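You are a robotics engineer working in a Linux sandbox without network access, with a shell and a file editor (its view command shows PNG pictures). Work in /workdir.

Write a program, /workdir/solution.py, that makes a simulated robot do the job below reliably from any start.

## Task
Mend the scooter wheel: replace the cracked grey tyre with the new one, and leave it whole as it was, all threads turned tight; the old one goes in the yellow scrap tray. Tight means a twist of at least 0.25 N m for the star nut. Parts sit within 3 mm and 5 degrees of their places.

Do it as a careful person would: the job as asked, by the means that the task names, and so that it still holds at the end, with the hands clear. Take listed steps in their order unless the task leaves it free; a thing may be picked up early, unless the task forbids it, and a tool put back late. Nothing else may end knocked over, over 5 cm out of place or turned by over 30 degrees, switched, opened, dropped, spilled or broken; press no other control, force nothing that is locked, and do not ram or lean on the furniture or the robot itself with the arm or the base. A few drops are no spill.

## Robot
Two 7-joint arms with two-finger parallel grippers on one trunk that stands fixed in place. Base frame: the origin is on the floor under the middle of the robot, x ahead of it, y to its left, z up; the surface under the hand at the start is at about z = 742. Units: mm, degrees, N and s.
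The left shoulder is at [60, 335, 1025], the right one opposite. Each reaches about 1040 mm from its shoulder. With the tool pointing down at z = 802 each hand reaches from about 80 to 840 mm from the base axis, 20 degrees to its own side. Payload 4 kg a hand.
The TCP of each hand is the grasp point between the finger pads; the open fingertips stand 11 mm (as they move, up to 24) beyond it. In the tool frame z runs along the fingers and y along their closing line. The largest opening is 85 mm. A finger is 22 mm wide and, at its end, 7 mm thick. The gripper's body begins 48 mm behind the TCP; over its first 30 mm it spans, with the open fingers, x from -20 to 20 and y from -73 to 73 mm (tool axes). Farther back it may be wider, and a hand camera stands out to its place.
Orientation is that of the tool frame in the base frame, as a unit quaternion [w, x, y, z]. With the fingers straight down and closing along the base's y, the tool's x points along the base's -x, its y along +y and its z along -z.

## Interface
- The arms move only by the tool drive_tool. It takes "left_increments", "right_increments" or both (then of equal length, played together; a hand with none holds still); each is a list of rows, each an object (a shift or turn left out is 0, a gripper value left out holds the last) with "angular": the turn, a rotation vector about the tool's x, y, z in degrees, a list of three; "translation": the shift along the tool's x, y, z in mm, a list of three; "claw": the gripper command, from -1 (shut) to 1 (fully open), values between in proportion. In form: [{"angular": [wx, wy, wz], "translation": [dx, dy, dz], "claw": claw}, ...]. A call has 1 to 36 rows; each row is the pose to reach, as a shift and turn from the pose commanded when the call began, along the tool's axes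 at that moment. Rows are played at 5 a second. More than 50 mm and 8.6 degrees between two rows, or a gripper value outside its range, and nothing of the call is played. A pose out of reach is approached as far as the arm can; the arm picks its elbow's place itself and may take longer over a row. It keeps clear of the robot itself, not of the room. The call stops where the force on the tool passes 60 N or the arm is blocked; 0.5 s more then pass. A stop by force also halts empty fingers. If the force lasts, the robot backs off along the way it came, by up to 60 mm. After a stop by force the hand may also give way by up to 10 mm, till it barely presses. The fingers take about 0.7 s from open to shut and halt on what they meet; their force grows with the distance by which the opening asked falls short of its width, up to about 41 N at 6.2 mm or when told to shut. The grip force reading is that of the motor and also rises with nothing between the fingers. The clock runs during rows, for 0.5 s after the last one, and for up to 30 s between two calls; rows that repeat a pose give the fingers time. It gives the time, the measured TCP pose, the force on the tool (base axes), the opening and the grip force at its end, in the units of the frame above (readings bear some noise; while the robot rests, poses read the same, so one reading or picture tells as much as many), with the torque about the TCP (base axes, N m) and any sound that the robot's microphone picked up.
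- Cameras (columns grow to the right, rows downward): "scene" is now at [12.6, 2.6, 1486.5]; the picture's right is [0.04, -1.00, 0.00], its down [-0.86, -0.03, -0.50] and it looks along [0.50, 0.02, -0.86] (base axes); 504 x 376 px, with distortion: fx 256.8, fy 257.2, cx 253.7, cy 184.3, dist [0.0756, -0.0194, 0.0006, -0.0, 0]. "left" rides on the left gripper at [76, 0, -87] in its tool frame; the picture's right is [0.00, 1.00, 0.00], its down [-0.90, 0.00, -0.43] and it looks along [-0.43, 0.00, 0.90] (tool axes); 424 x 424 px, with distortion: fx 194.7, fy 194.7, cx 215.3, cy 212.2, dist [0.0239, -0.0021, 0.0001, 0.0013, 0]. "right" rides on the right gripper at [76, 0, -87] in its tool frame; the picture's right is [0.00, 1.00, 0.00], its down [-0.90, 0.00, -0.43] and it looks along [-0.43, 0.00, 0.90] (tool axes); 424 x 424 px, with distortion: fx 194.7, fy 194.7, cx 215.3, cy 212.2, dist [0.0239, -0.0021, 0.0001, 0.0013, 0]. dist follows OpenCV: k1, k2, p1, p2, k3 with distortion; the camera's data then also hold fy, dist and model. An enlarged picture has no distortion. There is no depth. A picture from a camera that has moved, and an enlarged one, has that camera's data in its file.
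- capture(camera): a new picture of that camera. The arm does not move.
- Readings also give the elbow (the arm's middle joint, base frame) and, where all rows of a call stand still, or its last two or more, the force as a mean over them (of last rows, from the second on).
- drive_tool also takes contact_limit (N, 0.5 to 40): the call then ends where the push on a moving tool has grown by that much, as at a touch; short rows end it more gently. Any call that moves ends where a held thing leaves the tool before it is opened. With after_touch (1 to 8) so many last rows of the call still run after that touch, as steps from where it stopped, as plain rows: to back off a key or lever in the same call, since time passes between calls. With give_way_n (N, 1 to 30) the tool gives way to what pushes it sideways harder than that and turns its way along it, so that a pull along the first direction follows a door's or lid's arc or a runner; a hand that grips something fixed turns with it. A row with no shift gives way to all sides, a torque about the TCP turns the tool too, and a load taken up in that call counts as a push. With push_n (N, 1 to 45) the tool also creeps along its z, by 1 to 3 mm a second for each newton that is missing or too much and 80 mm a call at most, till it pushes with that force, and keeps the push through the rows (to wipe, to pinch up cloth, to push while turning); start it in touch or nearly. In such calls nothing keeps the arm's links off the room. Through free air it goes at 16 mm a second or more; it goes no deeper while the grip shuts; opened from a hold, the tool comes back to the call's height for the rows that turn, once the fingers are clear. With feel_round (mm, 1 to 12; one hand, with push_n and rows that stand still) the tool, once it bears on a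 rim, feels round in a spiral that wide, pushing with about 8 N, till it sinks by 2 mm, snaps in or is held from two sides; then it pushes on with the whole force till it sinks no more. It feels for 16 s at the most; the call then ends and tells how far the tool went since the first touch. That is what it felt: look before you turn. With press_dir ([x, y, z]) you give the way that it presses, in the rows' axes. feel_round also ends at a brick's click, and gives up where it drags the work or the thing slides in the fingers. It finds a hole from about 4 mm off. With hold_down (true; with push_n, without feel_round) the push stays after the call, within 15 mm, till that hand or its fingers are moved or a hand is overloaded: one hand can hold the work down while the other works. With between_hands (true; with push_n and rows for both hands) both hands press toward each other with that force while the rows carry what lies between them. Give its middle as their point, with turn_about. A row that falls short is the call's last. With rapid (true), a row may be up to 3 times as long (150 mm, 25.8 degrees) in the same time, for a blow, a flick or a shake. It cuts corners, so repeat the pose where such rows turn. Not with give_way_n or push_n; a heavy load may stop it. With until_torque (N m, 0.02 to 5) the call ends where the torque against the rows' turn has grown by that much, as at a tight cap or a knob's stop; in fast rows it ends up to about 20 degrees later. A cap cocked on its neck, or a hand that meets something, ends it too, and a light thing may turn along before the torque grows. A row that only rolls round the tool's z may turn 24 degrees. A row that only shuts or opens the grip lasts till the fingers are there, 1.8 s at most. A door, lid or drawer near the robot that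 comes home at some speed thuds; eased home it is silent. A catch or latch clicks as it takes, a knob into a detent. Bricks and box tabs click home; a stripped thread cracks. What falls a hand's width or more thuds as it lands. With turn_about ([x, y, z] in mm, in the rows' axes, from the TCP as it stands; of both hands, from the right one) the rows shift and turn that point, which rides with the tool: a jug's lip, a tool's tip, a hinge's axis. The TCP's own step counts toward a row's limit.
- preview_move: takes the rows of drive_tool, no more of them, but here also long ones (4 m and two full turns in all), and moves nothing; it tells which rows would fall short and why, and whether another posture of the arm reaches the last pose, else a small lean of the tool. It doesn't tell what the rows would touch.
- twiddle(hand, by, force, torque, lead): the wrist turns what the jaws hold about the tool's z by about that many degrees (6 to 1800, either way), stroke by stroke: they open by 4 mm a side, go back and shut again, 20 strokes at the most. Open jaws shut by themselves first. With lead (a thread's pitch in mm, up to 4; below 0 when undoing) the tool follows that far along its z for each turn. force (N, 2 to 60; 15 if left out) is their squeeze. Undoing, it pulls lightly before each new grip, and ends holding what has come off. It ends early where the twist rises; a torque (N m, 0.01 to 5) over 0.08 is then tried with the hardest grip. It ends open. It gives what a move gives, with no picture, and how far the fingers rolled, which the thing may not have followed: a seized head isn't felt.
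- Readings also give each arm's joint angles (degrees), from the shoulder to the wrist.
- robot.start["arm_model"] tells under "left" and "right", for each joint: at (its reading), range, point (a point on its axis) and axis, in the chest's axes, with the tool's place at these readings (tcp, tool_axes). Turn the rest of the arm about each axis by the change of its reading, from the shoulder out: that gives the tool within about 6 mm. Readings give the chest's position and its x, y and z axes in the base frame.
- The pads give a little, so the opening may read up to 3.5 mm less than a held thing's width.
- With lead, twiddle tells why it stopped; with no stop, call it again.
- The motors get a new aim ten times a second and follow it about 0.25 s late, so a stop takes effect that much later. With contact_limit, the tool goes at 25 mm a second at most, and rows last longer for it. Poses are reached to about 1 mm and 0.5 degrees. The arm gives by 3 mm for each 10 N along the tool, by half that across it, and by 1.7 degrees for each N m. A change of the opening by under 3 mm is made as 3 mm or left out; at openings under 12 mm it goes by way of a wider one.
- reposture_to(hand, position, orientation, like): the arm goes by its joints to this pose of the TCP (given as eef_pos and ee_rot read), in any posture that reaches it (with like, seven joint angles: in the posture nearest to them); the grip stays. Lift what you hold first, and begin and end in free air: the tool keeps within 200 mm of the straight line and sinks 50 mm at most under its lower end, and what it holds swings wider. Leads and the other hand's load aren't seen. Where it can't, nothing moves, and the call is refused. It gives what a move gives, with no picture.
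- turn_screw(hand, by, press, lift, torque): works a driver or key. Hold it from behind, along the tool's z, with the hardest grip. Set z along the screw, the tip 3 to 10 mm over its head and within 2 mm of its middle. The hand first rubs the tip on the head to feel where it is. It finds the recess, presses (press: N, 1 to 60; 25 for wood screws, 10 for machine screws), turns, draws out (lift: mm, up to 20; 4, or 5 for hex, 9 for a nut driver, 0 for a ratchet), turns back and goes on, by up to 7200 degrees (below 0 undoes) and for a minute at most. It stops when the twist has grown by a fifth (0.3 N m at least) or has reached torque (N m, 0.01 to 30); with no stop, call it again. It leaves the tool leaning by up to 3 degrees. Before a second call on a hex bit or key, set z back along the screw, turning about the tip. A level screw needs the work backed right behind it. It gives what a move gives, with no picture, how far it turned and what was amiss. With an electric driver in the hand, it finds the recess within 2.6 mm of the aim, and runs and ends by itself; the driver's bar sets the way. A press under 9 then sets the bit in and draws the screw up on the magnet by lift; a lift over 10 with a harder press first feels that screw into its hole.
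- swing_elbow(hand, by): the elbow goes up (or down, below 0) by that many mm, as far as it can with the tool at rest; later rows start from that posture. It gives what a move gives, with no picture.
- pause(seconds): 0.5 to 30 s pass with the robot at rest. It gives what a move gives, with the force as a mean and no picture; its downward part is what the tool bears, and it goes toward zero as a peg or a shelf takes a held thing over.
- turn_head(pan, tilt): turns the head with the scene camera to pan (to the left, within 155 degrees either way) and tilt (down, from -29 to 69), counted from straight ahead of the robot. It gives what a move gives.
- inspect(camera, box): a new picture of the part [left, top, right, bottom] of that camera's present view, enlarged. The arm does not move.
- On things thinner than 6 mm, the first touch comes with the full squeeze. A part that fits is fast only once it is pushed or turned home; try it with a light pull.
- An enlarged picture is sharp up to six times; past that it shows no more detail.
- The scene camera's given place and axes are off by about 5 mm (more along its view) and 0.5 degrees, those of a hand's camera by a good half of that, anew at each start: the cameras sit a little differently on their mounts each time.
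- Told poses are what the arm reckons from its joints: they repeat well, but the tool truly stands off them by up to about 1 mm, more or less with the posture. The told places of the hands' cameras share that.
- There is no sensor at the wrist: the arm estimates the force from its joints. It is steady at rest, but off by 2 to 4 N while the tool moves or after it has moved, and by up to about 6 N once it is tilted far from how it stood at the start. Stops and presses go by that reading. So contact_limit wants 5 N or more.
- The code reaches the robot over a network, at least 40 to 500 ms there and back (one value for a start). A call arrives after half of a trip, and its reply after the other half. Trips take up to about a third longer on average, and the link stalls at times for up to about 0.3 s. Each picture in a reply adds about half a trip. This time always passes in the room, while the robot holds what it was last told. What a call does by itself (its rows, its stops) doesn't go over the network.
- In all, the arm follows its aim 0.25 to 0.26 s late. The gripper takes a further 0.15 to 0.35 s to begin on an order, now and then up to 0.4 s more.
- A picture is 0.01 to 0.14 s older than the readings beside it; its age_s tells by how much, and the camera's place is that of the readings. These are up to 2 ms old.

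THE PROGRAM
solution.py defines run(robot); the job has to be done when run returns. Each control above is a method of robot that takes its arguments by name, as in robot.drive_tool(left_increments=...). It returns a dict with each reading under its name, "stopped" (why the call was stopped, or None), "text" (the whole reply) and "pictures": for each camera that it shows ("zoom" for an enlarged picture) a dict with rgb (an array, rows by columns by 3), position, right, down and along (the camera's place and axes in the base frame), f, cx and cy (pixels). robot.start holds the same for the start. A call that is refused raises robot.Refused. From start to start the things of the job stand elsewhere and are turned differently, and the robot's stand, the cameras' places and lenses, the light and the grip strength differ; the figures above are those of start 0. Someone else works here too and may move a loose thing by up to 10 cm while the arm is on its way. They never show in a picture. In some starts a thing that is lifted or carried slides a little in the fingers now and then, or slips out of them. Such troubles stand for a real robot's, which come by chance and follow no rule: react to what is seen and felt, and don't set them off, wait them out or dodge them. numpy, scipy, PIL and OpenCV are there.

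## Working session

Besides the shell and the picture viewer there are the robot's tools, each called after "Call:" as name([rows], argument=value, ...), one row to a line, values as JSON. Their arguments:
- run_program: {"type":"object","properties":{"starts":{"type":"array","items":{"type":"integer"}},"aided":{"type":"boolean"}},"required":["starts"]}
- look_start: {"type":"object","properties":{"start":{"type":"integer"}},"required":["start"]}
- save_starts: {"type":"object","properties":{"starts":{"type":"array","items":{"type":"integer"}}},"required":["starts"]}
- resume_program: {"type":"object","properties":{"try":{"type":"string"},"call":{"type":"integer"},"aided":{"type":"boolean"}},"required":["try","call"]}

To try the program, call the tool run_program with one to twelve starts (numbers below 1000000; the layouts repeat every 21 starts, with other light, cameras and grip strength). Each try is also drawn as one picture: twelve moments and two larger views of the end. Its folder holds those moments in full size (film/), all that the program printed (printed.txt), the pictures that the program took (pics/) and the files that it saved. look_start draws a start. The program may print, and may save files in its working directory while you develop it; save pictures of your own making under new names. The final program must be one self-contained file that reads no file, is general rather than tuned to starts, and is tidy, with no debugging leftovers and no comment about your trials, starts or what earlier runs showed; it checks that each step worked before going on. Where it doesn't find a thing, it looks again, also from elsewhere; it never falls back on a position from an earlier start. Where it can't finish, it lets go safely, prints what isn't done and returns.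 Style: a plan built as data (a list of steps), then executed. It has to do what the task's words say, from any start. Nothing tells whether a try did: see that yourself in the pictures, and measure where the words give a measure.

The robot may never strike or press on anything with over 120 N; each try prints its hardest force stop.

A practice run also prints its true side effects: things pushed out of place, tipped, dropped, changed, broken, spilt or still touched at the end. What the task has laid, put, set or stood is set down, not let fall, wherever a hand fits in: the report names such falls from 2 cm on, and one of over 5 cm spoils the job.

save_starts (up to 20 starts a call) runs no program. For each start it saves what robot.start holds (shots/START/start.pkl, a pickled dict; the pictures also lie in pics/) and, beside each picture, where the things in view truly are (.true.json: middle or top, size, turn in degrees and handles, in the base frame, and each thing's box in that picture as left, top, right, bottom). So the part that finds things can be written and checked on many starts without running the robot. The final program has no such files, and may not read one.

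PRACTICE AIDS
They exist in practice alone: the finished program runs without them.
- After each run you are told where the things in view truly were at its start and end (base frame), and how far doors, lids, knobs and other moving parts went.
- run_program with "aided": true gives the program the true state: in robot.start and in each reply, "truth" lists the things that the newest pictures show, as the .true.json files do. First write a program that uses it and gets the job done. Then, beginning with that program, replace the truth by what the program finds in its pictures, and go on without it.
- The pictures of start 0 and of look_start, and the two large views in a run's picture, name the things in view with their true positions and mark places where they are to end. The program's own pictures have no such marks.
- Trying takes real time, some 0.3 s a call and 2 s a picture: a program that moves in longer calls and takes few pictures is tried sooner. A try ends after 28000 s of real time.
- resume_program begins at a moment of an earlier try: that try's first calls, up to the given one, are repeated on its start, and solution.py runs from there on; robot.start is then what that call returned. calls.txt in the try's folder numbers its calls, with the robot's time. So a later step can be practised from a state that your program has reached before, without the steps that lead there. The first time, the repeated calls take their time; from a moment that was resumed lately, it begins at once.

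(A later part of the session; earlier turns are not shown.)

```bash
cd /workdir/dev && cat p4_robot.py p5_table.py
```

```text
# ---------------------------------------------------------------- the robot

class Link:
    """The robot with its latest readings."""

    def __init__(self, robot):
        self.robot, self.readings = robot, robot.start

    def call(self, control, **arguments):
        try:
            reply = getattr(self.robot, control)(**arguments)
        except self.robot.Refused as why:
            raise Trouble(f"{control} was refused: {why}") from why
        if "left_eef_pos" in reply:
            self.readings = reply
        return reply


ELBOW_UP = np.array([0.0, 40, 0, 80, 0, 60, 0])
ROW_TURN = 7.5


class Kinematics:
    def __init__(self, start, side):
        model = start["arm_model"][side]
        chest = Pose(start["chest position"], np.array(start["chest axes"]).T)
        self.zero = np.array(model["at"])
        self.limits = np.vstack([np.array(model["range"][:6]) + [4, -4], [-360, 360]])
        self.points = chest(model["point"])
        self.axes = np.array([chest.R @ axis / norm(axis) for axis in model["axis"]])
        self.tool = chest @ Pose(model["tcp"], turn(turn_vector(np.array(model["tool_axes"]).T)))
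        self.shoulder = self.points[0]
        self.wrist_sense = -np.sign(self.forward(ELBOW_UP)[2][6, 2])

    def forward(self, joints):
        link, points, axes = Pose(np.zeros(3)), [], []
        for point, axis, R in zip(self.points, self.axes, turn(self.axes * (joints - self.zero)[:, None])):
            points.append(link(point))
            axes.append(link.R @ axis)
            link = link @ Pose(point - R @ point, R)
        return link @ self.tool, np.array(points), np.array(axes)

    def posture(self, pose):
        """Joint angles that reach the pose with the elbow up, or None."""
        joints = ELBOW_UP.copy()
        joints[0] = bearing(pose.p - self.shoulder) * self.axes[0, 2]
        joints[6] = wrap(self.forward(joints)[0].yaw - pose.yaw) * self.wrist_sense
        moving = [0, 1, 3, 4, 5, 6]
        for _ in range(25):
            joints = np.clip(joints, *self.limits.T)
            tool, points, axes = self.forward(joints)
            error = np.r_[pose.p - tool.p, 300 * np.radians(turn_vector(pose.R @ tool.R.T))]
            if norm(error) < 0.3:
                return joints
            slope = np.vstack([np.cross(axes, tool.p - points).T, 300 * axes.T])[:, moving]
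            step = np.degrees(np.linalg.solve(slope.T @ slope + 25 * np.eye(6), slope.T @ error))
            joints[moving] += step * min(1, 20 / abs(step).max())
        return None


def claw(width):
    return float(np.clip(width / 42.5 - 1, -1, 1))


class Arm:
    def __init__(self, link, side):
        self.link, self.side = link, side
        self.model = Kinematics(link.readings, side)
        self.part = None       # what it holds
        self.hold = None       # that part's pose in the tool frame

    def reading(self, name):
        return np.array(self.link.readings[f"{self.side}_{name}"], float)

    @property
    def pose(self):
        w, x, y, z = self.reading("ee_rot")
        return Pose(self.reading("eef_pos"), Rotation.from_quat([x, y, z, w]).as_matrix())

    @property
    def width(self):
        return float(self.reading("width"))

    def holds(self, part):
        return abs(self.width - part.grip_width) < 6 and self.reading("grip_force") > 10

    def azimuth(self, point):
        return bearing(point - self.model.shoulder)

    def stretch(self, point):
        return apart(point, self.model.shoulder)

    def wrist(self, pose):
        """About the last joint's angle at a pose that points down."""
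        return wrap(self.azimuth(pose.p) - pose.yaw)

    def reaches(self, pose, spare=2.0):
        return self.model.posture(pose.shifted(spare * heading(self.azimuth(pose.p)))) is not None

    def at_ease(self, pose):
        """Whether it reaches the pose with the last joint well inside its range."""
        joints = self.model.posture(pose)
        return joints is not None and abs(wrap(joints[6])) < 152 and self.reaches(pose)

    def leaned(self, pose, pivot):
        """The pose, leaning about the pivot toward the shoulder as far as reach demands."""
        axis = heading(self.azimuth(pose.p) - 90)
        for angle in np.r_[0:5:0.5, 5:21:2]:
            R = turn(angle * axis)
            trial = Pose(pivot + R @ (pose.p - pivot), R @ pose.R)
            if self.reaches(trial):
                return trial
        return pose

    def play(self, rows, **options):
        return self.link.call("drive_tool", **{f"{self.side}_increments": rows}, **options)

    def turning(self, goal):
        """The turn to the goal the way that the wrist allows: its size, and the axes at each share."""
        start, joint = self.pose, self.reading("joint angles")[6] * self.model.wrist_sense
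        roll = (self.azimuth(goal.p) - self.azimuth(start.p)
                + joint + wrap(self.wrist(start) - joint) - self.wrist(goal))
        lean = turn_vector(goal.R @ start.R.T @ turn(-roll * UP))
        return abs(roll) + norm(lean), lambda t: turn(t * lean) @ turn(t * roll * UP) @ start.R

    def follow(self, way, **options):
        """Go through the poses; tell why the arm stopped, if it did."""
        while way:
            back, rows = self.pose.inverse(), []
            while way and len(rows) < 36 and not (rows and norm(rows[-1]["angular"]) > 160):
                pose, way = back @ way[0], way[1:]
                rows.append({"translation": pose.p.tolist(), "angular": turn_vector(pose.R).tolist()})
            reply = self.play(rows, **options)
            if reply["stopped"] or "out of reach" in reply["text"]:
                return reply["stopped"]
        return None

    def drive(self, goal, step=40.0, rest=0, **options):
        """Go straight to the goal and rest there for so many rows."""
        start, (angle, axes) = self.pose.p, self.turning(goal)
        count = int(np.ceil(max(norm(goal.p - start) / step, angle / ROW_TURN, 1)))
        shares = np.r_[1:count + 1, [count] * rest] / count
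        return self.follow([Pose(start + t * (goal.p - start), axes(t)) for t in shares], **options)

    def short_of(self, goal):
        return max(norm(goal.p - self.pose.p), norm(turn_vector(goal.R @ self.pose.R.T)))

    def move(self, goal, step=40.0, **options):
        """Go to the goal through free air."""
        for _ in range(4):
            stopped = self.drive(goal, step, rest=1, **options)
            if stopped:
                raise Trouble(stopped)
            if self.short_of(goal) < 4:
                return
        raise Trouble(f"the {self.side} hand fell short of {goal.p.round()}")

    def sink(self, goal, step=1.5, force=8.0):
        """Move slowly toward the goal until the tool bears on something; tell whether it did."""
        stopped = self.drive(goal, step, contact_limit=force)
        if stopped and "left the tool" in stopped:
            raise Trouble(stopped)
        return bool(stopped) or self.pose.p[2] > goal.p[2] + 2.5

    def swing_to(self, goal):
        """Go by the joints to the goal, into the posture with the elbow up."""
        joints = self.model.posture(goal)
        if joints is None:
            raise Trouble(f"the {self.side} hand cannot reach {goal.p.round()}")
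        x, y, z, w = Rotation.from_matrix(goal.R).as_quat().tolist()
        self.link.call("reposture_to", hand=self.side, position=goal.p.tolist(),
                       orientation=[w, x, y, z], like=joints.tolist())

    def raise_elbow(self):
        """The elbow sags sideways over many moves, which takes joints toward their ends."""
        if abs(self.reading("joint angles")[2]) > 50:
            with suppress(Trouble):
                self.link.call("swing_elbow", hand=self.side, by=200)

    def fingers(self, width):
        for _ in range(3):
            self.play([{"claw": claw(width)}])
            if self.width > width - 4:
                return

    def twiddle(self, by, **options):
        """Turn the nut between the fingers stroke by stroke; tell why that ended early, if it did."""
        return self.link.call("twiddle", hand=self.side, by=float(by),
                              lead=float(np.sign(by) * PITCH), **options)["stopped"]


class Camera:
    def __init__(self, link, name, arm=None):
        self.link, self.name, self.arm = link, name, arm
        self.mount = np.zeros(6)     # its error: shift and turn in its own axes
        self.ground = None           # the colour that the table has in it
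        self.frame = View(link.readings["pictures"][name], self.mount, None)
        if arm:
            self.on_tool = arm.pose.inverse() @ self.frame.told

    def view(self, picture):
        view = View(picture, self.mount, self.ground)
        if self.arm:
            view.tool, view.width = view.told @ self.on_tool.inverse(), self.arm.width
            view.set_mount(self.mount)
        return view

    def whole(self):
        self.frame = self.view(self.link.call("capture", camera=self.name)["pictures"][self.name])
        return self.frame

    def learn_ground(self, view, around):
        """Note the colour that the table has in this camera, around a point on it."""
        pixels = view.project(level_grid(around, 260, 10) + around[2] * UP)
        self.ground = view.ground = np.median(sample(view.rgb, pixels)[view.shows(pixels)], axis=0)

    def close_up(self, part, pose, margin):
        """An enlarged picture of the part, with so much room around it."""
        camera = self.frame.mounted(self.mount)
        if self.arm:
            camera = self.arm.pose @ self.on_tool @ self.frame.told.inverse() @ camera
        outline = [ring(part.radius + margin, z, 24).points for z in (0, part.height)]
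        size = self.frame.size
        pixels = np.clip(self.frame.project(pose(np.vstack(outline)), camera), 0, size)
        half = size * max((np.ptp(pixels, axis=0) / size).max(), 0.2) / 2
        middle = np.clip((pixels.min(0) + pixels.max(0)) / 2, half, size - half)
        box = [int(round(value)) for value in np.r_[middle - half, middle + half]]
        return self.view(self.link.call("inspect", camera=self.name, box=box)["pictures"]["zoom"])



# ---------------------------------------------------------------- the table

USUAL_TABLE = 742.0  # only to aim the first look; the table's height is then measured
MAP_CELL = 5.0
CLEARANCE = 13.0     # kept under whatever moves over the table
HAND_BALLS = [([76, 0, -100], 30), ([0, 0, -110], 48), ([0, 0, -170], 52), ([0, 0, -230], 55),
              ([0, 0, -290], 60)]  # centre and radius, around the camera and the wrist


class Bench:
    """What is known of the table and the things on it."""

    def __init__(self):
        self.table = USUAL_TABLE
        self.poses = {}        # where each thing was seen last
        self.first_yaw = {}    # how the parts were turned on the wheel
        self.booked = {}       # spots on the table that are kept free for parts
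        self.grid = None       # the cells of the charts, which tell how far it is from each:
        self.room = None       # to anything but bare table,
        self.margin = None     # to the table's edge or to an unknown thing,
        self.air = None        # and to an unknown thing

    @property
    def axle(self):
        return self.poses[STAND].p

    def seat(self, part):
        return level(self.axle + part.seat * UP, self.first_yaw.get(part, 0.0))

    def on_axle(self, part):
        pose = self.poses[part]
        return apart(pose.p, self.axle) < (20 if part.grip_radius else 4) and pose.tilt < 8

    def rests(self, part, height, within=3.0):
        """Whether the part lies level at that height above the table."""
        pose = self.poses[part]
        return abs(pose.p[2] - self.table - height) < within and pose.tilt < 3.5

    def seated(self, part):
        return apart(self.poses[part].p, self.axle) < 5 and self.rests(part, part.seat, 2.0)

    def note(self, part, pose):
        """Of the turns that look alike, keep the one nearest to the last."""
        if part in self.poses:
            yaw, step = (pose.inverse() @ self.poses[part]).yaw, part.symmetry or 1
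            pose = pose @ level(np.zeros(3), round(yaw / step) * step)
        self.poses[part] = pose

    def settled(self, part):
        """The part's pose, put level and at the known height where it rests on table or seat."""
        pose, height = self.poses[part], part.seat if self.on_axle(part) else 0
        return level(at_height(pose.p, self.table + height), pose.yaw) if self.rests(part, height, 1.5) else pose

    def solids(self, *without):
        return [(pose, *solid) for part, pose in self.poses.items() if part not in without
                for solid in part.body]

    def skyline(self, points, radius, without=None):
        """The height of the highest thing within that radius of each point."""
        tops = []
        for pose, _, outer, low, high in self.solids(without):
            top = max(pose(z * UP)[2] for z in (low, high)) + outer * np.sin(np.radians(pose.tilt))
            close = apart(points, pose((low + high) / 2 * UP)) < outer + 5 + radius
            tops.append(np.where(close, top + 2, self.table))
        return np.max(tops, axis=0)

    def clearance(self, points, without):
        """How far the points are from the table, the stand and the other parts; below 0 inside."""
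        gaps = [points[..., 2] - self.table]
        for pose, inner, outer, low, high in self.solids(without, TRAY):
            local = pose.inverse()(points)
            r, z = norm(local[..., :2], axis=-1), local[..., 2]
            gaps.append(np.max([inner - r, r - outer, low - z, z - high], axis=0))
        return np.min(gaps, axis=0)

    def chart(self, view):
        """Make the charts from a view of the whole table."""
        self.grid = level_grid(self.axle, 700, MAP_CELL)
        bare = bare_table(view, self.grid, self.table)
        for part, pose in self.poses.items():
            corners = 4 if part is TRAY else 24
            outline = pose((1.1 * part.radius + 15) * heading(45 + np.arange(corners) * 360 / corners))
            view.hide(np.vstack([outline + min(part.height, 45) * UP, outline + (self.table - pose.p[2]) * UP]))
        known = sample(view.clear, view.project(self.grid + self.table * UP)) == 0
        top = ndimage.binary_fill_holes(bare | known)
        hull = top.astype(np.uint8)
        cv2.fillConvexPoly(hull, cv2.convexHull(cv2.findNonZero(hull)), 1)
        unknown = ndimage.binary_opening(hull > top, iterations=4)
        self.room, self.margin, self.air = (
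            ndimage.distance_transform_edt(free) * MAP_CELL for free in (bare, top, ~unknown))

    def look_up(self, chart, points):
        if chart is None:
            return np.full(points.shape[:-1], np.inf)
        index = np.round((points[..., :2] - self.grid[0, 0, :2]) / MAP_CELL).astype(int)
        index = np.clip(index, 0, len(chart) - 1)
        return chart[index[..., 1], index[..., 0]]

    def free_spots(self, part, arms, size=40):
        """Book one after another the spots of bare table that these arms reach, the best first."""
        gap = np.minimum(self.room + 15, apart(self.grid, self.axle) - STAND.radius)
        for other, pose in self.poses.items():
            if other not in (part, TRAY):
                place = self.booked.get(other, pose.p)
                gap = np.minimum(gap, apart(self.grid, place) - max(other.radius, 40))
        gap -= max(part.radius, size)
        cost = apart(self.grid, self.axle) + 4 * np.maximum(45 - gap, 0) + 2 * np.maximum(150 - self.margin, 0)
        cost[(gap + size < 55) | (self.margin < 110)] = np.inf
        for arm in arms:
            stretch = arm.stretch(self.grid) - part.grip_radius
            cost += 2 * np.maximum(abs(stretch - 490) - 110, 0)
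            cost[(stretch < 290) | (stretch > 680)] = np.inf
        while np.isfinite(cost.min()):
            self.booked[part] = at_height(self.grid[np.unravel_index(cost.argmin(), cost.shape)], self.table)
            yield self.booked[part]
            cost[apart(self.grid, self.booked[part]) < 50] = np.inf
        raise Trouble(f"no room on the table for the {part.name}")

    def route(self, arm, start, end, radius):
        """A line from start to end that keeps off unknown things and, if it can, off known ones."""
        t = np.linspace(0, 1, 100)[:, None]
        aside = heading(bearing(end - start) + 90) * 4 * t * (1 - t)

        def cost(line):
            air = self.look_up(self.margin if arm.part else self.air, line)
            hindrance = 1 + np.maximum(300 - arm.stretch(line), 0) + np.maximum(min(130, air[0], air[-1]) - air, 0)
            if arm.part:
                hindrance += 2 * (self.skyline(line, radius, arm.part) > self.table)
            return hindrance.mean() * apart(line[1:], line[:-1]).sum()

        return min((start + t * (end - start) + bend * aside for bend in range(-200, 201, 20)), key=cost)

    def way(self, arm, goal):
        """Tool poses that lead to the goal clear of everything; what the hand holds is carried low."""
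        centre = arm.hold.p if arm.part else 25 * UP
        outline = arm.hold(arm.part.outline()) if arm.part else centre[None]
        radius = max(arm.part.radius if arm.part else 0, 45) + 10
        line = self.route(arm, arm.pose(centre), goal(centre), radius)
        shares = np.linspace(0, 1, len(line))
        angle, axes = arm.turning(goal)
        turns = axes(shares[:, None])
        floor = self.skyline(line, radius, arm.part) - (turns[:, 2] @ (outline - centre).T).min(1)
        for ball, size in HAND_BALLS:
            offset = turns @ (ball - centre)
            floor = np.maximum(floor, self.skyline(line + offset, size + 10, arm.part) + size - offset[:, 2])
        floor += CLEARANCE
        kept = [0, -1] if arm.part else slice(None)
        floor[kept] = np.maximum(floor[kept], line[kept, 2])
        run = np.r_[0, apart(line[1:], line[:-1]).cumsum()]
        heights = (floor - 1.5 * abs(run - run[:, None])).max(1)
        track = np.vstack([np.r_[line[0], 0], np.c_[line[:, :2], heights, shares], np.r_[line[-1], 1]])
        steps = np.diff(track, axis=0)
        rows = np.maximum(norm(steps[:, :3], axis=1) / (20 if arm.part else 38), steps[:, 3] * angle / 6.5)
        rows = np.r_[0, (rows + 1e-6).cumsum()]
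        poses = []
        for row in np.linspace(0, rows[-1], int(rows[-1]) + 2)[1:]:
            *point, share = (np.interp(row, rows, column) for column in track.T)
            poses.append(arm.leaned(Pose(point - axes(share) @ centre, axes(share)), np.array(point)))
        return poses

    def hand_fits(self, tool, part, width):
        """Whether the hand can be at that pose without touching anything but the part."""
        corners = np.vstack([np.linspace(a, b, 4) for block in gripper_blocks(width)
                             for a, b in combinations(block, 2)])
        balls, sizes = (np.array(column, float) for column in zip(*HAND_BALLS))
        return (tool.R[2, 2] < -0.55 and self.clearance(tool(corners), part).min() > -1.5
                and (self.clearance(tool(balls), part) > sizes).all()
                and (self.look_up(self.air, tool(balls)) > sizes - 10).all())
```

```bash
cd /workdir/dev && cat p6_shop.py
```

```text
# ---------------------------------------------------------------- moving about and looking

class Workshop(Bench):
    """The robot at the table: one hand is out over it at a time, while the other rests."""

    def __init__(self, robot):
        super().__init__()
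        self.link = Link(robot)
        self.arms = [Arm(self.link, side) for side in ("left", "right")]
        self.eye = {arm: Camera(self.link, arm.side, arm) for arm in self.arms}
        self.head = Camera(self.link, "scene")
        self.busy = None  # the arm that is out

    def nearest_arm(self, point):
        return min(self.arms, key=lambda arm: arm.stretch(point) + 1000 * (arm.stretch(point) < 280))

    def rest_pose(self, arm):
        shoulder = arm.model.shoulder
        p = at_height(shoulder + [200, np.sign(shoulder[1]) * 240, 0], self.table + 330)
        return fingers_down(p, arm.azimuth(p))

    def withdraw(self):
        arm = self.busy
        if arm:
            p = at_height(arm.model.shoulder + 380 * heading(arm.azimuth(arm.pose.p)), self.table + 260)
            self.travel(arm, fingers_down(p, arm.azimuth(p)))
            arm.move(self.rest_pose(arm), step=45)
            self.busy = None

    def travel(self, arm, goal):
        if self.busy is not arm:
            self.withdraw()
            self.busy = arm
        for _ in range(4):
            arm.raise_elbow()
            way = self.way(arm, goal)
            stopped = arm.follow(way + way[-1:] * 3)
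            if stopped:
                raise Trouble(stopped)
            if arm.short_of(way[-1]) < 5:
                return
        raise Trouble(f"the {arm.side} hand fell short of {goal.p.round()}")

    def hover(self, arm, point, wrist):
        """Bring the hand to the point, or as near as it can go, with the wrist at that angle."""
        point = at_height(point, max(point[2], self.skyline(point, 100) + 40))
        for back in range(0, 400, 10):
            p = point - back * heading(arm.azimuth(point))
            pose = fingers_down(p, arm.azimuth(p) - wrist)
            if arm.reaches(pose, spare=20) and self.look_up(self.air, p) > 115:
                return self.travel(arm, pose)
        raise Trouble(f"{point.round()} is out of the {arm.side} hand's reach")

    def viewpoint(self, part):
        return self.poses[part].p + (part.height + 0.5 * part.radius) * UP

    def glance(self, camera, part, margin=15.0):
        """Look closely at where the part should be; if it is there, note its pose and give the view."""
        expected = self.poses[part]
        view = camera.close_up(part, expected, margin)
        pose, share = best_fit([view], part, [expected])
        if share < 0.8:
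            pose, share = max((pose, share), find(view, part, expected.p, 2 * margin), key=itemgetter(1))
        if share < part.sure:
            return None
        self.note(part, pose)
        return view

    def scan(self, camera, part, near, within):
        """Search the camera's whole view for the part lying level at near's height."""
        view = camera.whole()
        camera.learn_ground(view, at_height(near, self.table))
        if part is TRAY:
            pose = find_tray(view, near)
            if pose:
                self.poses[TRAY] = pose
            return bool(pose)
        for place in likely_places(view, part, near, within):
            close = camera.close_up(part, level(place), 25)
            pose, share = find(close, part, place, 40, RESTING if camera is self.head else FREE)
            if share >= part.sure:
                self.note(part, pose)
                return True
        return False

    def face(self, point, aside=0.0, ahead=0.0):
        self.withdraw()
        sight = point - self.head.frame.camera.p
        tilt = np.degrees(np.arctan2(-sight[2], norm(sight[:2]) + ahead))
        self.link.call("turn_head", pan=bearing(sight) + aside, tilt=float(min(tilt, 68)))

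    def scan_from_head(self, part):
        near = at_height(0.85 * self.axle, self.table)
        for aside, ahead in ((0, 0), (-25, -100), (25, -100), (0, 200)):
            self.face(near, aside, ahead)
            if self.scan(self.head, part, near, 650):
                return
        raise Trouble(f"the {part.name} is not to be found")

    def hunt(self, arm, part, near):
        """Look from three sides for a part that may have tumbled to anywhere around near."""
        camera, middle, found = self.eye[arm], part.colour[3] * UP, []

        def circle(point, look):
            views = []
            for wrist in (-130, 0, 130) if arm.wrist(arm.pose) < 0 else (130, 0, -130):
                self.hover(arm, point + 50 * heading(arm.azimuth(point) - wrist), wrist)
                views.append(look())
            return views

        def solid(centres):
            inside = (self.clearance(centres, part) < 9) & (apart(centres, self.axle) > 15 * (part is not NUT))
            return inside | (self.look_up(self.margin, centres) == 0)

        def tried(centres):
            return np.any([solid(centres)] + [apart(centres, pose(middle)) < 35 for pose, _ in found], axis=0)

        wide = circle(at_height(near, self.table + 190), camera.whole)
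        while len(found) < 5 and not (found and found[-1][1] > 0.7):
            found.append(rummage(wide, part, at_height(near, self.table + 70), 220, tried))
        for guess, share in sorted(found, key=itemgetter(1), reverse=True)[:3]:
            if share > 0.25:
                close = circle(guess(middle) + (70 + part.radius) * UP, partial(camera.close_up, part, guess, 25))
                pose, share = rummage(close, part, guess(middle), 18, solid)
                if share >= part.sure:
                    self.poses[part] = pose
                    return True
        return False

    def locate(self, arm, part, wrist=0.0):
        """Find the part with the hand's camera, looking wider and from elsewhere if need be."""
        camera, near = self.eye[arm], self.poses[part].p
        self.hover(arm, self.viewpoint(part), wrist)
        if arm.width < 80:
            arm.fingers(85)
        if camera.ground is None:
            camera.learn_ground(camera.whole(), at_height(near, self.table))
        if (self.glance(camera, part) or self.scan(camera, part, at_height(near, self.table), 200)
                or apart(near, self.axle) < 80 and self.scan(camera, part, self.seat(part).p, 60)
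                or self.hunt(arm, part, near)):
            return
        self.face(at_height(0.8 * self.axle, self.table))
        for place in likely_places(self.head.whole(), part, at_height(near, self.table), 600, count=8):
            free = self.look_up(self.margin, place) > 0 and self.skyline(place, 0, part) == self.table
            if free and self.hunt(self.ready(self.nearest_arm(place)), part, place):
                return
        raise Trouble(f"the {part.name} is not to be found")

    def views_around(self, arm, part):
        """Pictures of the part from four sides, and where each of them puts it."""
        views, places = [], []
        for wrist, rise in ((-115, 0), (0, 50), (115, 0), (0, 0)):
            self.hover(arm, self.viewpoint(part) + rise * UP, wrist)
            view = self.glance(self.eye[arm], part, 20)
            if view is None:
                raise Trouble(f"the {part.name} got out of sight while it was measured")
            views.append(view)
            places.append(self.poses[part].p)
        return views, places

    def calibrate(self, arm, part, views, places, z):
        """Find the error of the hand camera's mount from views of a part at a known height."""
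        system = np.vstack([np.hstack([np.eye(3)[:, :2], -view.told.R]) for view in views])
        x = np.linalg.lstsq(system, np.concatenate([p - z * UP for p in places]), rcond=None)[0]
        mount = self.eye[arm].mount + np.r_[x[2:], 0, 0, 0]
        for view in views:
            view.set_mount(mount)
        guess = level([x[0], x[1], z], self.poses[part].yaw)
        pose, mount = fit(views, part, guess, RESTING, (2.5, 1.5, 1, 0.8), mount)
        if norm(mount[:3]) > 25 or min(agreement(view, part, pose) for view in views) < part.sure:
            raise Trouble(f"the views of the {part.name} disagree")
        self.eye[arm].mount, self.poses[part] = mount, pose

    def ready(self, arm):
        """The arm, its camera calibrated before its first use on the nearest part that lies level."""
        if not self.eye[arm].mount.any():
            heights = {part: part.seat * self.seated(part) for part in (DISC, RIM, NEW_TYRE)
                       if self.seated(part) or self.rests(part, 0)}
            part = min(heights, key=lambda part: arm.stretch(self.poses[part].p) + part.radius)
            self.locate(arm, part, -115)
            self.calibrate(arm, part, *self.views_around(arm, part), self.table + heights[part])
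        return arm
```

```bash
cd /workdir/dev && cat p7_job.py
```

```text
# ---------------------------------------------------------------- the job

TIGHT = 0.5  # N m, with a margin over what the task asks
FEELERS = np.vstack([np.zeros((2, 3)), 1.6 * heading(np.arange(0, 360, 90))])  # tried around an aim
WOUND_BACK = -135.0  # the wrist angle from which the nut is started
PAD = 11.0           # half the width of a finger


def slant_of(hold):
    """The angle between the fingers and the bore of what they hold, about the closing line."""
    return bearing([-hold.R[2, 2], hold.R[0, 2]])


def footing(arm):
    """The held part's frame, or that of the side on which it is to lie if it is held crosswise."""
    quarters = round(slant_of(arm.hold) / 90)
    if quarters == 0:
        return arm.hold
    R = tipped(90 * quarters).R @ arm.hold.R
    half = arm.part.height / 2
    return Pose(arm.hold(half * UP) - R[:, 2] * (arm.part.grip_width / 2 if quarters % 2 else half), R)


def grip_on(arm, part, yaw, slant=0.0):
    """A tool pose in the part's frame: on a tyre's wall, else across the hub."""
    if part.grip_radius:
        inward = heading(yaw + 90 * np.sign(arm.model.shoulder[1]))
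        return fingers_down(part.grip_height * UP - part.grip_radius * inward, yaw)
    length = finger_length(part.grip_width)
    pivot = part.grip_height - length + PAD * abs(heading(slant)).sum()
    pivot = pivot if abs(slant) <= 90 else part.height - pivot
    return fingers_down(pivot * UP, yaw) @ tipped(slant) @ Pose((PAD - length) * UP)


def usual_wrist(arm, part):
    """A tyre is held by the wall that faces the shoulder, the rest with the wrist in the middle."""
    return 90 * np.sign(arm.model.shoulder[1]) if part.grip_radius else 0.0


def serves(arm, part, place):
    """Whether the arm reaches the part at that place, in its usual grip."""
    return arm.reaches(grip_on(arm, part, arm.azimuth(place) - usual_wrist(arm, part)).shifted(place))


def backed_off(tool):
    """The pose from which the fingers go straight in to that one."""
    return tool @ Pose(-(24 + 0.6 * (180 - tool.tilt)) * UP)


class Job(Workshop):
    """The steps of the repair."""

    def __init__(self, robot):
        super().__init__(robot)
        self.fitter = None        # the arm that works at the axle
        self.head_saw = None      # where the head camera saw the brake disc
        self.nut_started = False

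    # ---- getting to know the table

    def find_wheel(self):
        for arm in self.arms:
            arm.swing_to(self.rest_pose(arm))
        for pan, tilt in ((0, 54), (30, 45), (-30, 45)):
            self.link.call("turn_head", pan=pan, tilt=tilt)
            view = self.head.whole()
            for place in likely_places(view, RIM, 600 * heading(pan) + (self.table + RIM.seat) * UP, 600):
                self.head.learn_ground(view, at_height(0.85 * place, self.table))
                place = at_height(place, self.table + DISC.seat)
                pose, share = find(self.head.close_up(DISC, level(place), 50), DISC, place, 50, RESTING)
                if share >= 0.4:
                    self.poses = {DISC: pose, STAND: level(at_height(pose.p, self.table)),
                                  NUT: pose.shifted((DISC.height + 10) * UP)}
                    self.fitter, self.head_saw = self.nearest_arm(pose.p), pose.p
                    return
        raise Trouble("the wheel is not to be found")

    def measure_wheel(self):
        """Find the axle by sight and the height by a touch of the brake disc."""
        arm = self.fitter
        self.locate(arm, NUT)
        self.poses[DISC] = Pose(self.poses[NUT].p - DISC.height * UP, self.poses[DISC].R)
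        views, places = self.views_around(arm, DISC)
        reach = DISC_PLATE + finger_length(85)
        touch = fingers_down(np.mean(places[:3], axis=0) + reach * UP, arm.pose.yaw)
        arm.move(touch.shifted(28 * UP), step=15)
        if not arm.sink(touch.shifted(-20 * UP)):
            raise Trouble("the brake disc was not felt")
        self.calibrate(arm, DISC, views, places, arm.pose.p[2] - reach)
        self.poses[STAND] = level(self.poses[DISC].p - DISC.seat * UP)
        self.table, self.first_yaw[DISC] = self.axle[2], self.poses[DISC].yaw
        for part in (NUT, RIM, OLD_TYRE, INNER_RIM):
            self.poses[part] = self.seat(part)
        camera, error = self.head.frame.told, self.poses[DISC].p - self.head_saw
        sight = (self.head_saw - camera.p) / norm(self.head_saw - camera.p)
        self.head.mount = np.r_[(error - sight * (error @ sight)) @ camera.R, 0, 0, 0]

    def survey(self):
        for part in (TRAY, NEW_TYRE):
            self.scan_from_head(part)
        self.chart(self.head.frame)
        for part in (RIM, DISC):
            next(self.free_spots(part, [self.fitter]))

    # ---- taking

    def choose_grip(self, arm, part, wrist):
        """The plainest grip on the part, as it lies, for which the hand has room and reach."""
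        pose = self.settled(part)
        slants = [0] if part.grip_radius else [0, 12, 25, 38] + [90, 128, 180] * (part is NUT)
        options = []
        for yaw, slant in product(range(0, 360, 15), {*slants, *(-slant for slant in slants)}):
            grip = grip_on(arm, part, yaw, slant)
            tool = pose @ grip
            cost = (2 * abs(slant) - tool.tilt - 60 * tool.R[2, 0] + 0.3 * abs(arm.wrist(tool) - wrist)
                    + 0.7 * abs(wrap(yaw - part.grip_turns[0], part.grip_turns[1])))
            options.append((cost, grip, tool))
        for _, grip, tool in sorted(options, key=itemgetter(0)):
            before = backed_off(tool)
            stages = [(tool, 0), (tool, 26), (before, 26), (before.shifted(35 * UP), 26)]
            if (all(self.hand_fits(stage, part, part.grip_width + play) for stage, play in stages)
                    and arm.at_ease(tool) and arm.at_ease(before)):
                return grip
        raise Trouble(f"the {arm.side} hand cannot get at the {part.name}")

    def straddle(self, arm, part, wrist):
        """Put the open fingers around the part, looking again at every stage of the way."""
        grip = self.choose_grip(arm, part, wrist)
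        arm.fingers(part.grip_width + 26)
        self.travel(arm, backed_off(self.settled(part) @ grip))
        for _ in range(2):
            before = self.poses[part] @ grip
            if not self.glance(self.eye[arm], part) or norm(before.p - (self.poses[part] @ grip).p) > 7:
                raise Trouble(f"the {part.name} has moved")
            tool = self.settled(part) @ grip
            if arm.sink(tool, step=4, force=10) and norm(arm.pose.p - tool.p) > 2.5:
                raise Trouble(f"the fingers met something beside the {part.name}")

    def take(self, arm, part, wrist):
        """Grip the part and raise it until it hangs free."""
        self.straddle(arm, part, wrist)
        threaded = self.on_axle(part)
        if threaded and part is RIM:
            self.first_yaw.setdefault(RIM, self.poses[RIM].yaw)
        hold = arm.pose.inverse() @ self.settled(part)
        if threaded and part is NUT:
            hold = self.unscrew(arm)
        else:
            arm.fingers(0)
        if not arm.holds(part):
            raise Trouble(f"the fingers did not close on the {part.name}")
        arm.part, arm.hold = part, hold
        rise = self.table + STAND.height + 8 - (arm.pose @ hold).p[2] if threaded else self.draw_out(arm)
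        way = [arm.pose.shifted(height * UP) for height in np.arange(5, max(rise, 1) + 5, 5)]
        stopped = arm.follow([arm.leaned(pose, pose(hold.p)) for pose in way + way[-1:]], contact_limit=35)
        if stopped:
            raise Trouble(stopped)
        self.check_hold(arm)

    def unscrew(self, arm):
        """Turn the nut until it comes off; give its pose in the fingers."""
        for _ in range(6):
            why = arm.twiddle(-1080, torque=1.5)
            if why and "come off" in why:
                return arm.pose.inverse() @ level(arm.pose.p - (NUT.grip_height + 3) * UP, arm.pose.yaw)
            if why:
                break
        raise Trouble(f"the star nut did not come off in the fingers ({why})")

    def draw_out(self, arm):
        """Draw the held part aside from under whatever is over it; tell how far to raise it then."""
        outline = (arm.pose @ arm.hold)(arm.part.outline()) + 4 * UP

        def hindrance(shift):
            way = np.vstack([np.linspace(0, shift, 6), np.linspace(shift, shift + 100 * UP, 20)])
            return norm(shift) - 20 * min(self.clearance(outline + way[:, None], arm.part).min(), -1)

        shift = min((far * heading(a) for far in range(0, 100, 20) for a in range(0, 360, 30)), key=hindrance)
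        if norm(shift) > 0:
            for leg in (4 * UP, shift):
                arm.move(arm.pose.shifted(leg), step=5, contact_limit=25)
        return CLEARANCE

    def check_hold(self, arm):
        """Make sure that the part is still in the fingers, and see how it sits there."""
        part = arm.part
        self.poses[part] = arm.pose @ arm.hold
        if not arm.holds(part):
            raise Trouble(f"the {part.name} is no longer held")
        view = self.glance(self.eye[arm], part, 10)
        if view is None:
            raise Trouble(f"the {part.name} sits askew in the fingers")
        arm.hold = view.tool.inverse() @ self.poses[part]

    # ---- putting

    def carrying(self, arm, place, wrist):
        """The tool pose that holds the part level at that place."""
        grip = footing(arm).inverse()
        return level(place, arm.azimuth(place) - wrist - grip.yaw) @ grip

    def lower(self, arm, place, wrist, step=1.5, force=8.0):
        """Lower the held part toward that place until it bears; tell how far above it stayed."""
        arm.sink(arm.leaned(self.carrying(arm, place, wrist), place), step, force)
        return (arm.pose @ footing(arm)).p[2] - place[2]

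    def let_go(self, arm):
        if arm.part:
            self.poses[arm.part] = arm.pose @ arm.hold
            self.booked.pop(arm.part, None)
        arm.part = arm.hold = None
        arm.fingers(min(max(arm.width, 30) + 13, 85))
        back = arm.pose @ Pose(-30 * UP)
        arm.move(arm.leaned(back, back.p), step=15)

    def set_down(self, arm, place, wrist):
        part = arm.part
        above = at_height(place, self.skyline(place, part.radius - 5, part) + CLEARANCE)
        self.travel(arm, self.carrying(arm, above, wrist))
        self.check_hold(arm)
        if self.lower(arm, place + 5 * UP, wrist, 4) > 4 or self.lower(arm, place - 6 * UP, wrist) > 12:
            raise Trouble(f"something is in the way of the {part.name}")
        self.let_go(arm)

    def put_aside(self, arm, arms):
        """Set the held part on the table, upright or else on its side with room to right it."""
        part, slant = arm.part, abs(slant_of(arm.hold))
        if slant < 20:
            wrist = usual_wrist(arm, part) or np.clip(arm.wrist(arm.pose), -120, 120)
            return self.set_down(arm, next(self.free_spots(part, arms)), wrist)
        for place in self.free_spots(part, arms, size=100):
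            for wrist in (90, -90, 105, -105, 60, -60, 0):
                tool = self.carrying(arm, place + 2 * UP, wrist)
                poses = [tool] if slant < 45 else [tool, tool @ tipped(90 * np.sign(-tool.R[2, 0]))]
                if all(self.hand_fits(pose, part, 70) and arm.at_ease(pose) and arm.at_ease(backed_off(pose))
                       for pose in poses):
                    return self.set_down(arm, place, wrist)

    def line_up(self, arm, place, wrist):
        """Hold the part level at that place over the axle, checked by the camera."""
        if apart((arm.pose @ arm.hold).p, place) > 10:
            self.travel(arm, self.carrying(arm, place, wrist))
        else:
            arm.move(arm.leaned(self.carrying(arm, place, wrist), place), step=10)
        for _ in range(4):
            self.check_hold(arm)
            if apart(self.poses[arm.part].p, place) < 0.7:
                break
            arm.move(arm.leaned(self.carrying(arm, place, wrist), place), step=5)

    def slide_on(self, arm):
        """Thread the held part on the axle and down to its seat, turned as it had been."""
        part, seat = arm.part, self.seat(arm.part)

        def wrist():
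            angle = usual_wrist(arm, part) or arm.wrist(seat @ arm.hold.inverse())
            return angle if abs(angle) < 130 else wrap(angle, part.symmetry)

        height = INNER_RIM.seat + INNER_RIM.height if part.grip_radius else STAND.height
        for entry in self.axle + height * UP + FEELERS:
            self.line_up(arm, entry + 7 * UP, wrist())
            if self.lower(arm, entry - 8 * UP, wrist(), force=10) < 4:
                break
        else:
            raise Trouble(f"the {part.name} did not go on")
        if (self.lower(arm, seat.p + 4 * UP, wrist(), 3, 15) > 6
                or self.lower(arm, seat.p - 5 * UP, wrist()) > 12):
            raise Trouble(f"the {part.name} stuck on its way down")
        self.let_go(arm)

    def start_nut(self, arm):
        """Set the held nut on the axle's end and turn it until its thread withstands a pull."""
        for entry in self.axle + STAND.height * UP + FEELERS / 2:
            self.line_up(arm, entry + 6 * UP, WOUND_BACK)
            self.lower(arm, entry - 5 * UP, WOUND_BACK, 1)
            for _ in range(2):
                arm.play([{"angular": [0, 0, 8.0 * k]} for k in range(1, 18)], push_n=7,
                         turn_about=arm.hold.p.tolist())
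            pressed = arm.pose.p[2]
            arm.play([{"translation": [0, 0, -2.0 * k]} for k in range(1, 7)])
            if arm.pose.p[2] < pressed + 2 and arm.holds(NUT):
                arm.play([{"translation": [0, 0, 7]}])
                self.nut_started = True
                return self.let_go(arm)
        raise Trouble("the nut's thread did not catch")

    # ---- whole steps

    def hands_for(self, part, goal):
        """The arm that is to take the part, and the one that can bring it to the goal."""
        def aloft(place):
            return at_height(place, self.skyline(place, part.radius) + CLEARANCE)

        here, there = aloft(self.poses[part].p), aloft(self.poses[TRAY if goal == "tray" else STAND].p)
        able = [self.fitter]
        if part.grip_radius:
            able = [arm for arm in self.arms if serves(arm, part, there)] or [self.nearest_arm(there)]
            able.sort(key=lambda arm: arm is not self.fitter)
        for arm in able:
            if serves(arm, part, here):
                return arm, arm
        return self.nearest_arm(here), able[0]

    def arrived(self, part, goal):
        place = self.poses[part].p
        if goal == "table":
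            return (self.rests(part, 0) and self.look_up(self.margin, place) > 80
                    and apart(place, self.axle) > STAND.radius + part.radius + 5)
        if goal == "tray":
            return self.rests(part, TRAY_FLOOR) and apart(place, self.poses[TRAY].p) < 60
        if part is NUT:
            return self.on_axle(NUT) and (self.nut_started or place[2] < self.table + STAND.height - 3)
        twist = wrap(self.poses[part].yaw - self.seat(part).yaw, part.symmetry or 1)
        return self.seated(part) and abs(twist) < 4

    def shift(self, part, goal):
        """Bring the part from wherever it is to the table, the tray or the wheel, and see it there."""
        for _ in range(7):
            arm = self.ready(self.hands_for(part, goal)[0])
            wrist = WOUND_BACK if part is NUT and goal == "wheel" else usual_wrist(arm, part)
            at_hand = apart(arm.pose.p, self.poses[part].p) < 30
            self.locate(arm, part, np.clip(arm.wrist(arm.pose) if at_hand else wrist, -120, 120))
            if self.arrived(part, goal):
                self.booked.pop(part, None)
                return
            taker, bringer = self.hands_for(part, goal)
            if taker is not arm:
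                continue
            self.take(arm, part, wrist)
            if goal == "table" or bringer is not arm or arm.hold.tilt < (176 if part is NUT else 172):
                self.put_aside(arm, [arm, bringer])
            elif goal == "tray":
                self.set_down(arm, at_height(self.poses[TRAY].p, self.table + TRAY_FLOOR), wrist)
            elif part is NUT:
                self.start_nut(arm)
            else:
                self.slide_on(arm)
        raise Trouble(f"the {part.name} did not get to the {goal}")

    def scrap(self):
        self.scan_from_head(TRAY)
        self.shift(OLD_TYRE, "tray")

    def tighten(self):
        """Run the nut down and twist it tight; then see that it sits on the brake disc."""
        arm, why = self.fitter, None
        self.shift(NUT, "wheel")
        self.straddle(arm, NUT, 0)
        self.nut_started = False
        for _ in range(5):
            why = why or arm.twiddle(1080, torque=TIGHT)
        self.let_go(arm)
        self.poses[NUT] = self.seat(NUT)
        self.locate(arm, NUT, np.clip(arm.wrist(arm.pose), -120, 120))
        if not (why and "rose to the torque" in why and self.seated(NUT)):
            raise Trouble(f"the star nut is not tight ({why})")

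    def finish(self):
        """With the hands clear, see that the cracked tyre still lies in the tray."""
        self.scan_from_head(TRAY)
        floor = at_height(self.poses[TRAY].p, self.table + TRAY_FLOOR)
        if not (self.scan(self.head, OLD_TYRE, floor, 60) and self.arrived(OLD_TYRE, "tray")):
            self.shift(OLD_TYRE, "tray")
            self.withdraw()

    def recover(self):
        """After a trouble: put down what is still held, and free the fingers."""
        arm = self.busy
        if arm is None:
            return
        part = arm.part
        if part and arm.holds(part):
            with suppress(Trouble):
                place = next(self.free_spots(part, [arm])) + 0.5 * part.radius * UP
                self.travel(arm, self.carrying(arm, place, usual_wrist(arm, part)))
            arm.sink(arm.pose.shifted((self.table - arm.pose.p[2]) * UP), step=3)
        elif part:
            arm.part, lost = None, arm.pose @ arm.hold
            self.poses[part] = level(at_height(lost.p, self.table + 110), lost.yaw)
        self.let_go(arm)


Step = namedtuple("Step", "aim action arguments")

PLAN = [
    Step("find the wheel", Job.find_wheel, ()),
    Step("measure the wheel", Job.measure_wheel, ()),
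    Step("survey the table", Job.survey, ()),
    Step("take off the star nut", Job.shift, (NUT, "table")),
    Step("take off the brake disc", Job.shift, (DISC, "table")),
    Step("take off the outer rim half", Job.shift, (RIM, "table")),
    Step("put the cracked tyre in the scrap tray", Job.scrap, ()),
    Step("fit the new tyre", Job.shift, (NEW_TYRE, "wheel")),
    Step("refit the outer rim half", Job.shift, (RIM, "wheel")),
    Step("refit the brake disc", Job.shift, (DISC, "wheel")),
    Step("refit the star nut and turn it tight", Job.tighten, ()),
    Step("clear the hands and look the work over", Job.finish, ()),
]
ATTEMPTS = 5


def carry_out(job, step):
    for _ in range(ATTEMPTS):
        try:
            step.action(job, *step.arguments)
            return True
        except Trouble as trouble:
            print(f"trouble ({step.aim}): {trouble}")
        for _ in range(2):
            with suppress(Trouble):
                job.recover()
                break
    return False


def run(robot):
    job = Job(robot)
    for index, step in enumerate(PLAN):
        if not carry_out(job, step):
            with suppress(Trouble):
                job.withdraw()
            print("not done:", "; ".join(step.aim for step in PLAN[index:]))
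            return
        print("done:", step.aim)
```

```bash
cd /workdir/dev && cat build.py lg.sh ed.py x3.py x4.py x4n.py x4d.py; cat off.py; ls /workdir /workdir/runs 2>/dev/null | tail -60
```

```text
import glob,sys,base64,zlib
s=''.join(open(f).read() for f in sorted(glob.glob('/workdir/dev/p[0-9]_*.py')))
a=sys.argv[1:]
if a[:1]!=['final']:
    s+=open('/workdir/dev/harness.py').read()
    if a[:1]==['resume']:
        f=glob.glob('/workdir/runs/%03d_start%s/state_%04d.pkl'%(int(a[1].split('_')[0]),a[1].split('_')[1],int(a[2])))[0]
        s+='RESUME=%r\nPLAN=PLAN[%s]\n'%(base64.b64encode(zlib.compress(open(f,'rb').read())),a[3]); a=a[4:]
    for f in a: s+=open(f).read()
open('/workdir/solution.py','w').write(s); compile(s,'solution.py','exec')
#!/bin/bash
# usage: lg.sh run_start [from] [to]
r=${1%_*}; s=${1#*_}
f=$(ls -d /workdir/runs/$(printf %03d $r)_start$s)/log.txt
awk -v a=${2:-0} -v b=${3:-99999} '{n=$1+0; if($1 ~ /^[0-9]+$/) cur=n; if(cur>=a && cur<=b) print}' $f | grep -v "share 0\.[0-${S:-2}]" | sed -e 's/ true \[.*\] yaw/ y/' -e 's/the force on the tool changed by as much as was asked/TOUCH/' -e 's/ (left hand)//' -e 's/ (right hand)//' -e 's/, / /g' | cut -c1-${W:-220}

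def sub(f,*pairs):
    import glob
    f=glob.glob('/workdir/dev/'+f+'*.py')[0]
    s=open(f).read()
    for a,b in zip(pairs[::2],pairs[1::2]):
        assert s.count(a)==1,(a,s.count(a)); s=s.replace(a,b)
    open(f,'w').write(s)
def between(f,a,b,new):
    import glob
    f=glob.glob('/workdir/dev/'+f+'*.py')[0]
    s=open(f).read(); assert s.count(a)==1,(a,s.count(a))
    i=s.index(a); j=s.index(b,i+1) if b else len(s)
    open(f,'w').write(s[:i]+new+s[j:])

# ---- deliberate drops for testing the recovery
DROP_P=globals().get('DROP_P',1.0); DROP_PARTS=globals().get('DROP_PARTS',(NUT,DISC,RIM,OLD_TYRE,NEW_TYRE))
_play0=Arm.play; _dropped=set(); _rng=[]
def _play(self,rows,**o):
    j=_jobs[0]; who=_who()
    if self.part in DROP_PARTS and who.endswith('travel') and len(rows)>8:
        if not _rng: _rng.append(np.random.default_rng(int(j.axle[0]*1000)))
        key=(self.part.name,'line_up' in who)
        if key not in _dropped and (key[1] or self.part is not NEW_TYRE):
            _dropped.add(key)
            if _rng[0].random()<DROP_P:
                d=[apart((self.pose@Pose(r['translation'],turn(r['angular']))@self.hold).p,j.axle) for r in rows]
                ks=[k for k in range(2,len(rows)-3) if 15<d[k]<self.part.radius+130]
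                k=int(_rng[0].choice(ks))
                rows=[dict(r) for r in rows[:k+1]]; rows[max(k-2,0)]['claw']=claw(self.width+8)
                _play0(self,rows,**o); r=dict(self.link.call('pause',seconds=1)); r['stopped']='DROP %s at %d: left the tool'%(self.part.name,d[k])
                return r
    return _play0(self,rows,**o)
Arm.play=_play
_loc0=Job.locate
def _loc(self,arm,part,wrist=0.0):
    _loc0(self,arm,part,wrist); P=self.poses[part]; t=_truth.get(part.name,({},0))[0]
    if self.air is not None and (P.tilt>4 or t.get('tilt',0)>4 or not(self.rests(part,0) or self.on_axle(part) or self.rests(part,4))):
        _b.print('  @%d %s r%d z%d tilt %d/%s'%(_n[0],part.name,apart(P.p,self.axle),P.p[2]-self.table,P.tilt,t.get('tilt')))
Job.locate=_loc

def _fumble(self,part):
    arm=self.fitter
    if part in _armed:
        _armed.clear()
        self.locate(arm,part); self.take(arm,part,0)
        _dropped.update({(part.name,False)})
        if not _rng: _rng.append(np.random.default_rng(int(self.axle[0]*1000)))
        if _rng[0].random()<0.5: _dropped.clear()
        self.travel(arm,self.carrying(arm,self.axle+136*UP,0))
        _dropped.clear()
        self.put_aside(arm,[arm])
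    self.shift(part,'table'); _b.print('OK',_n[0])
_armed=[]
def _arm(self,part): _armed.append(part)
_dropped.update({(p.name,False) for p in (NUT,DISC,RIM)})
PLAN=PLAN[:4]+[Step('a',_arm,(NUT,)),Step('x',_fumble,(NUT,))]*4
PLAN=PLAN[:5]+[Step('a',_arm,(DISC,)),Step('x',_fumble,(DISC,))]*5
import pickle,time,glob,json,sys
exec(''.join(open(f).read() for f in sorted(glob.glob('/workdir/dev/p[0-9]_*.py'))))
from PIL import Image
np.set_printoptions(suppress=True,precision=2,linewidth=200)
def draw(view,part=None,pose=None):
    im=view.rgb.copy(); im[view.clear==0]=im[view.clear==0]*0.7+[0,0,70]; im=im.astype(np.uint8)
    if pose is not None:
        m=match_edges(view,part,pose,0.9)
        if m is not None:
            good=m.found&(abs(misfit(view,m,pose))<np.maximum(0.6*m.scale,1))
            for q,g in zip(view.project(pose(m.points)),good): cv2.circle(im,(int(round(q[0])),int(round(q[1]))),1,(0,255,0) if g else (255,0,255),-1)
    return im
def tile(ims,cols,name='/tmp/t.png',scale=1):
    w=max(i.shape[1] for i in ims);h=max(i.shape[0] for i in ims)
    g=Image.new('RGB',(w*cols,h*((len(ims)+cols-1)//cols)))
    for k,i in enumerate(ims): g.paste(Image.fromarray(i),(k%cols*w,k//cols*h))
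    g.resize((int(g.width*scale),int(g.height*scale)),Image.LANCZOS).save(name)
import os
EXPO,K1,K2=map(float,os.environ.get('PAR','1 0.6 0.5').split())
/workdir:
dev
pics
runs
shots
solution.py
start0

/workdir/runs:
002_start0
003_start0
004_start0
005_start0
007_start0
008_start0
009_start0
010_start0
011_start0
012_start0
013_start0
014_start0
015_start0
016_start0
017_start1
017_start19
017_start2
017_start3
017_start4
017_start5
018_start4
018_start6
018_start7
019_start10
019_start12
019_start13
019_start21
019_start8
019_start9
020_start0
020_start3
021_start11
021_start14
021_start15
021_start16
021_start17
021_start18
022_start11
022_start22
022_start24
022_start32
023_start11
023_start22
023_start24
023_start35
```

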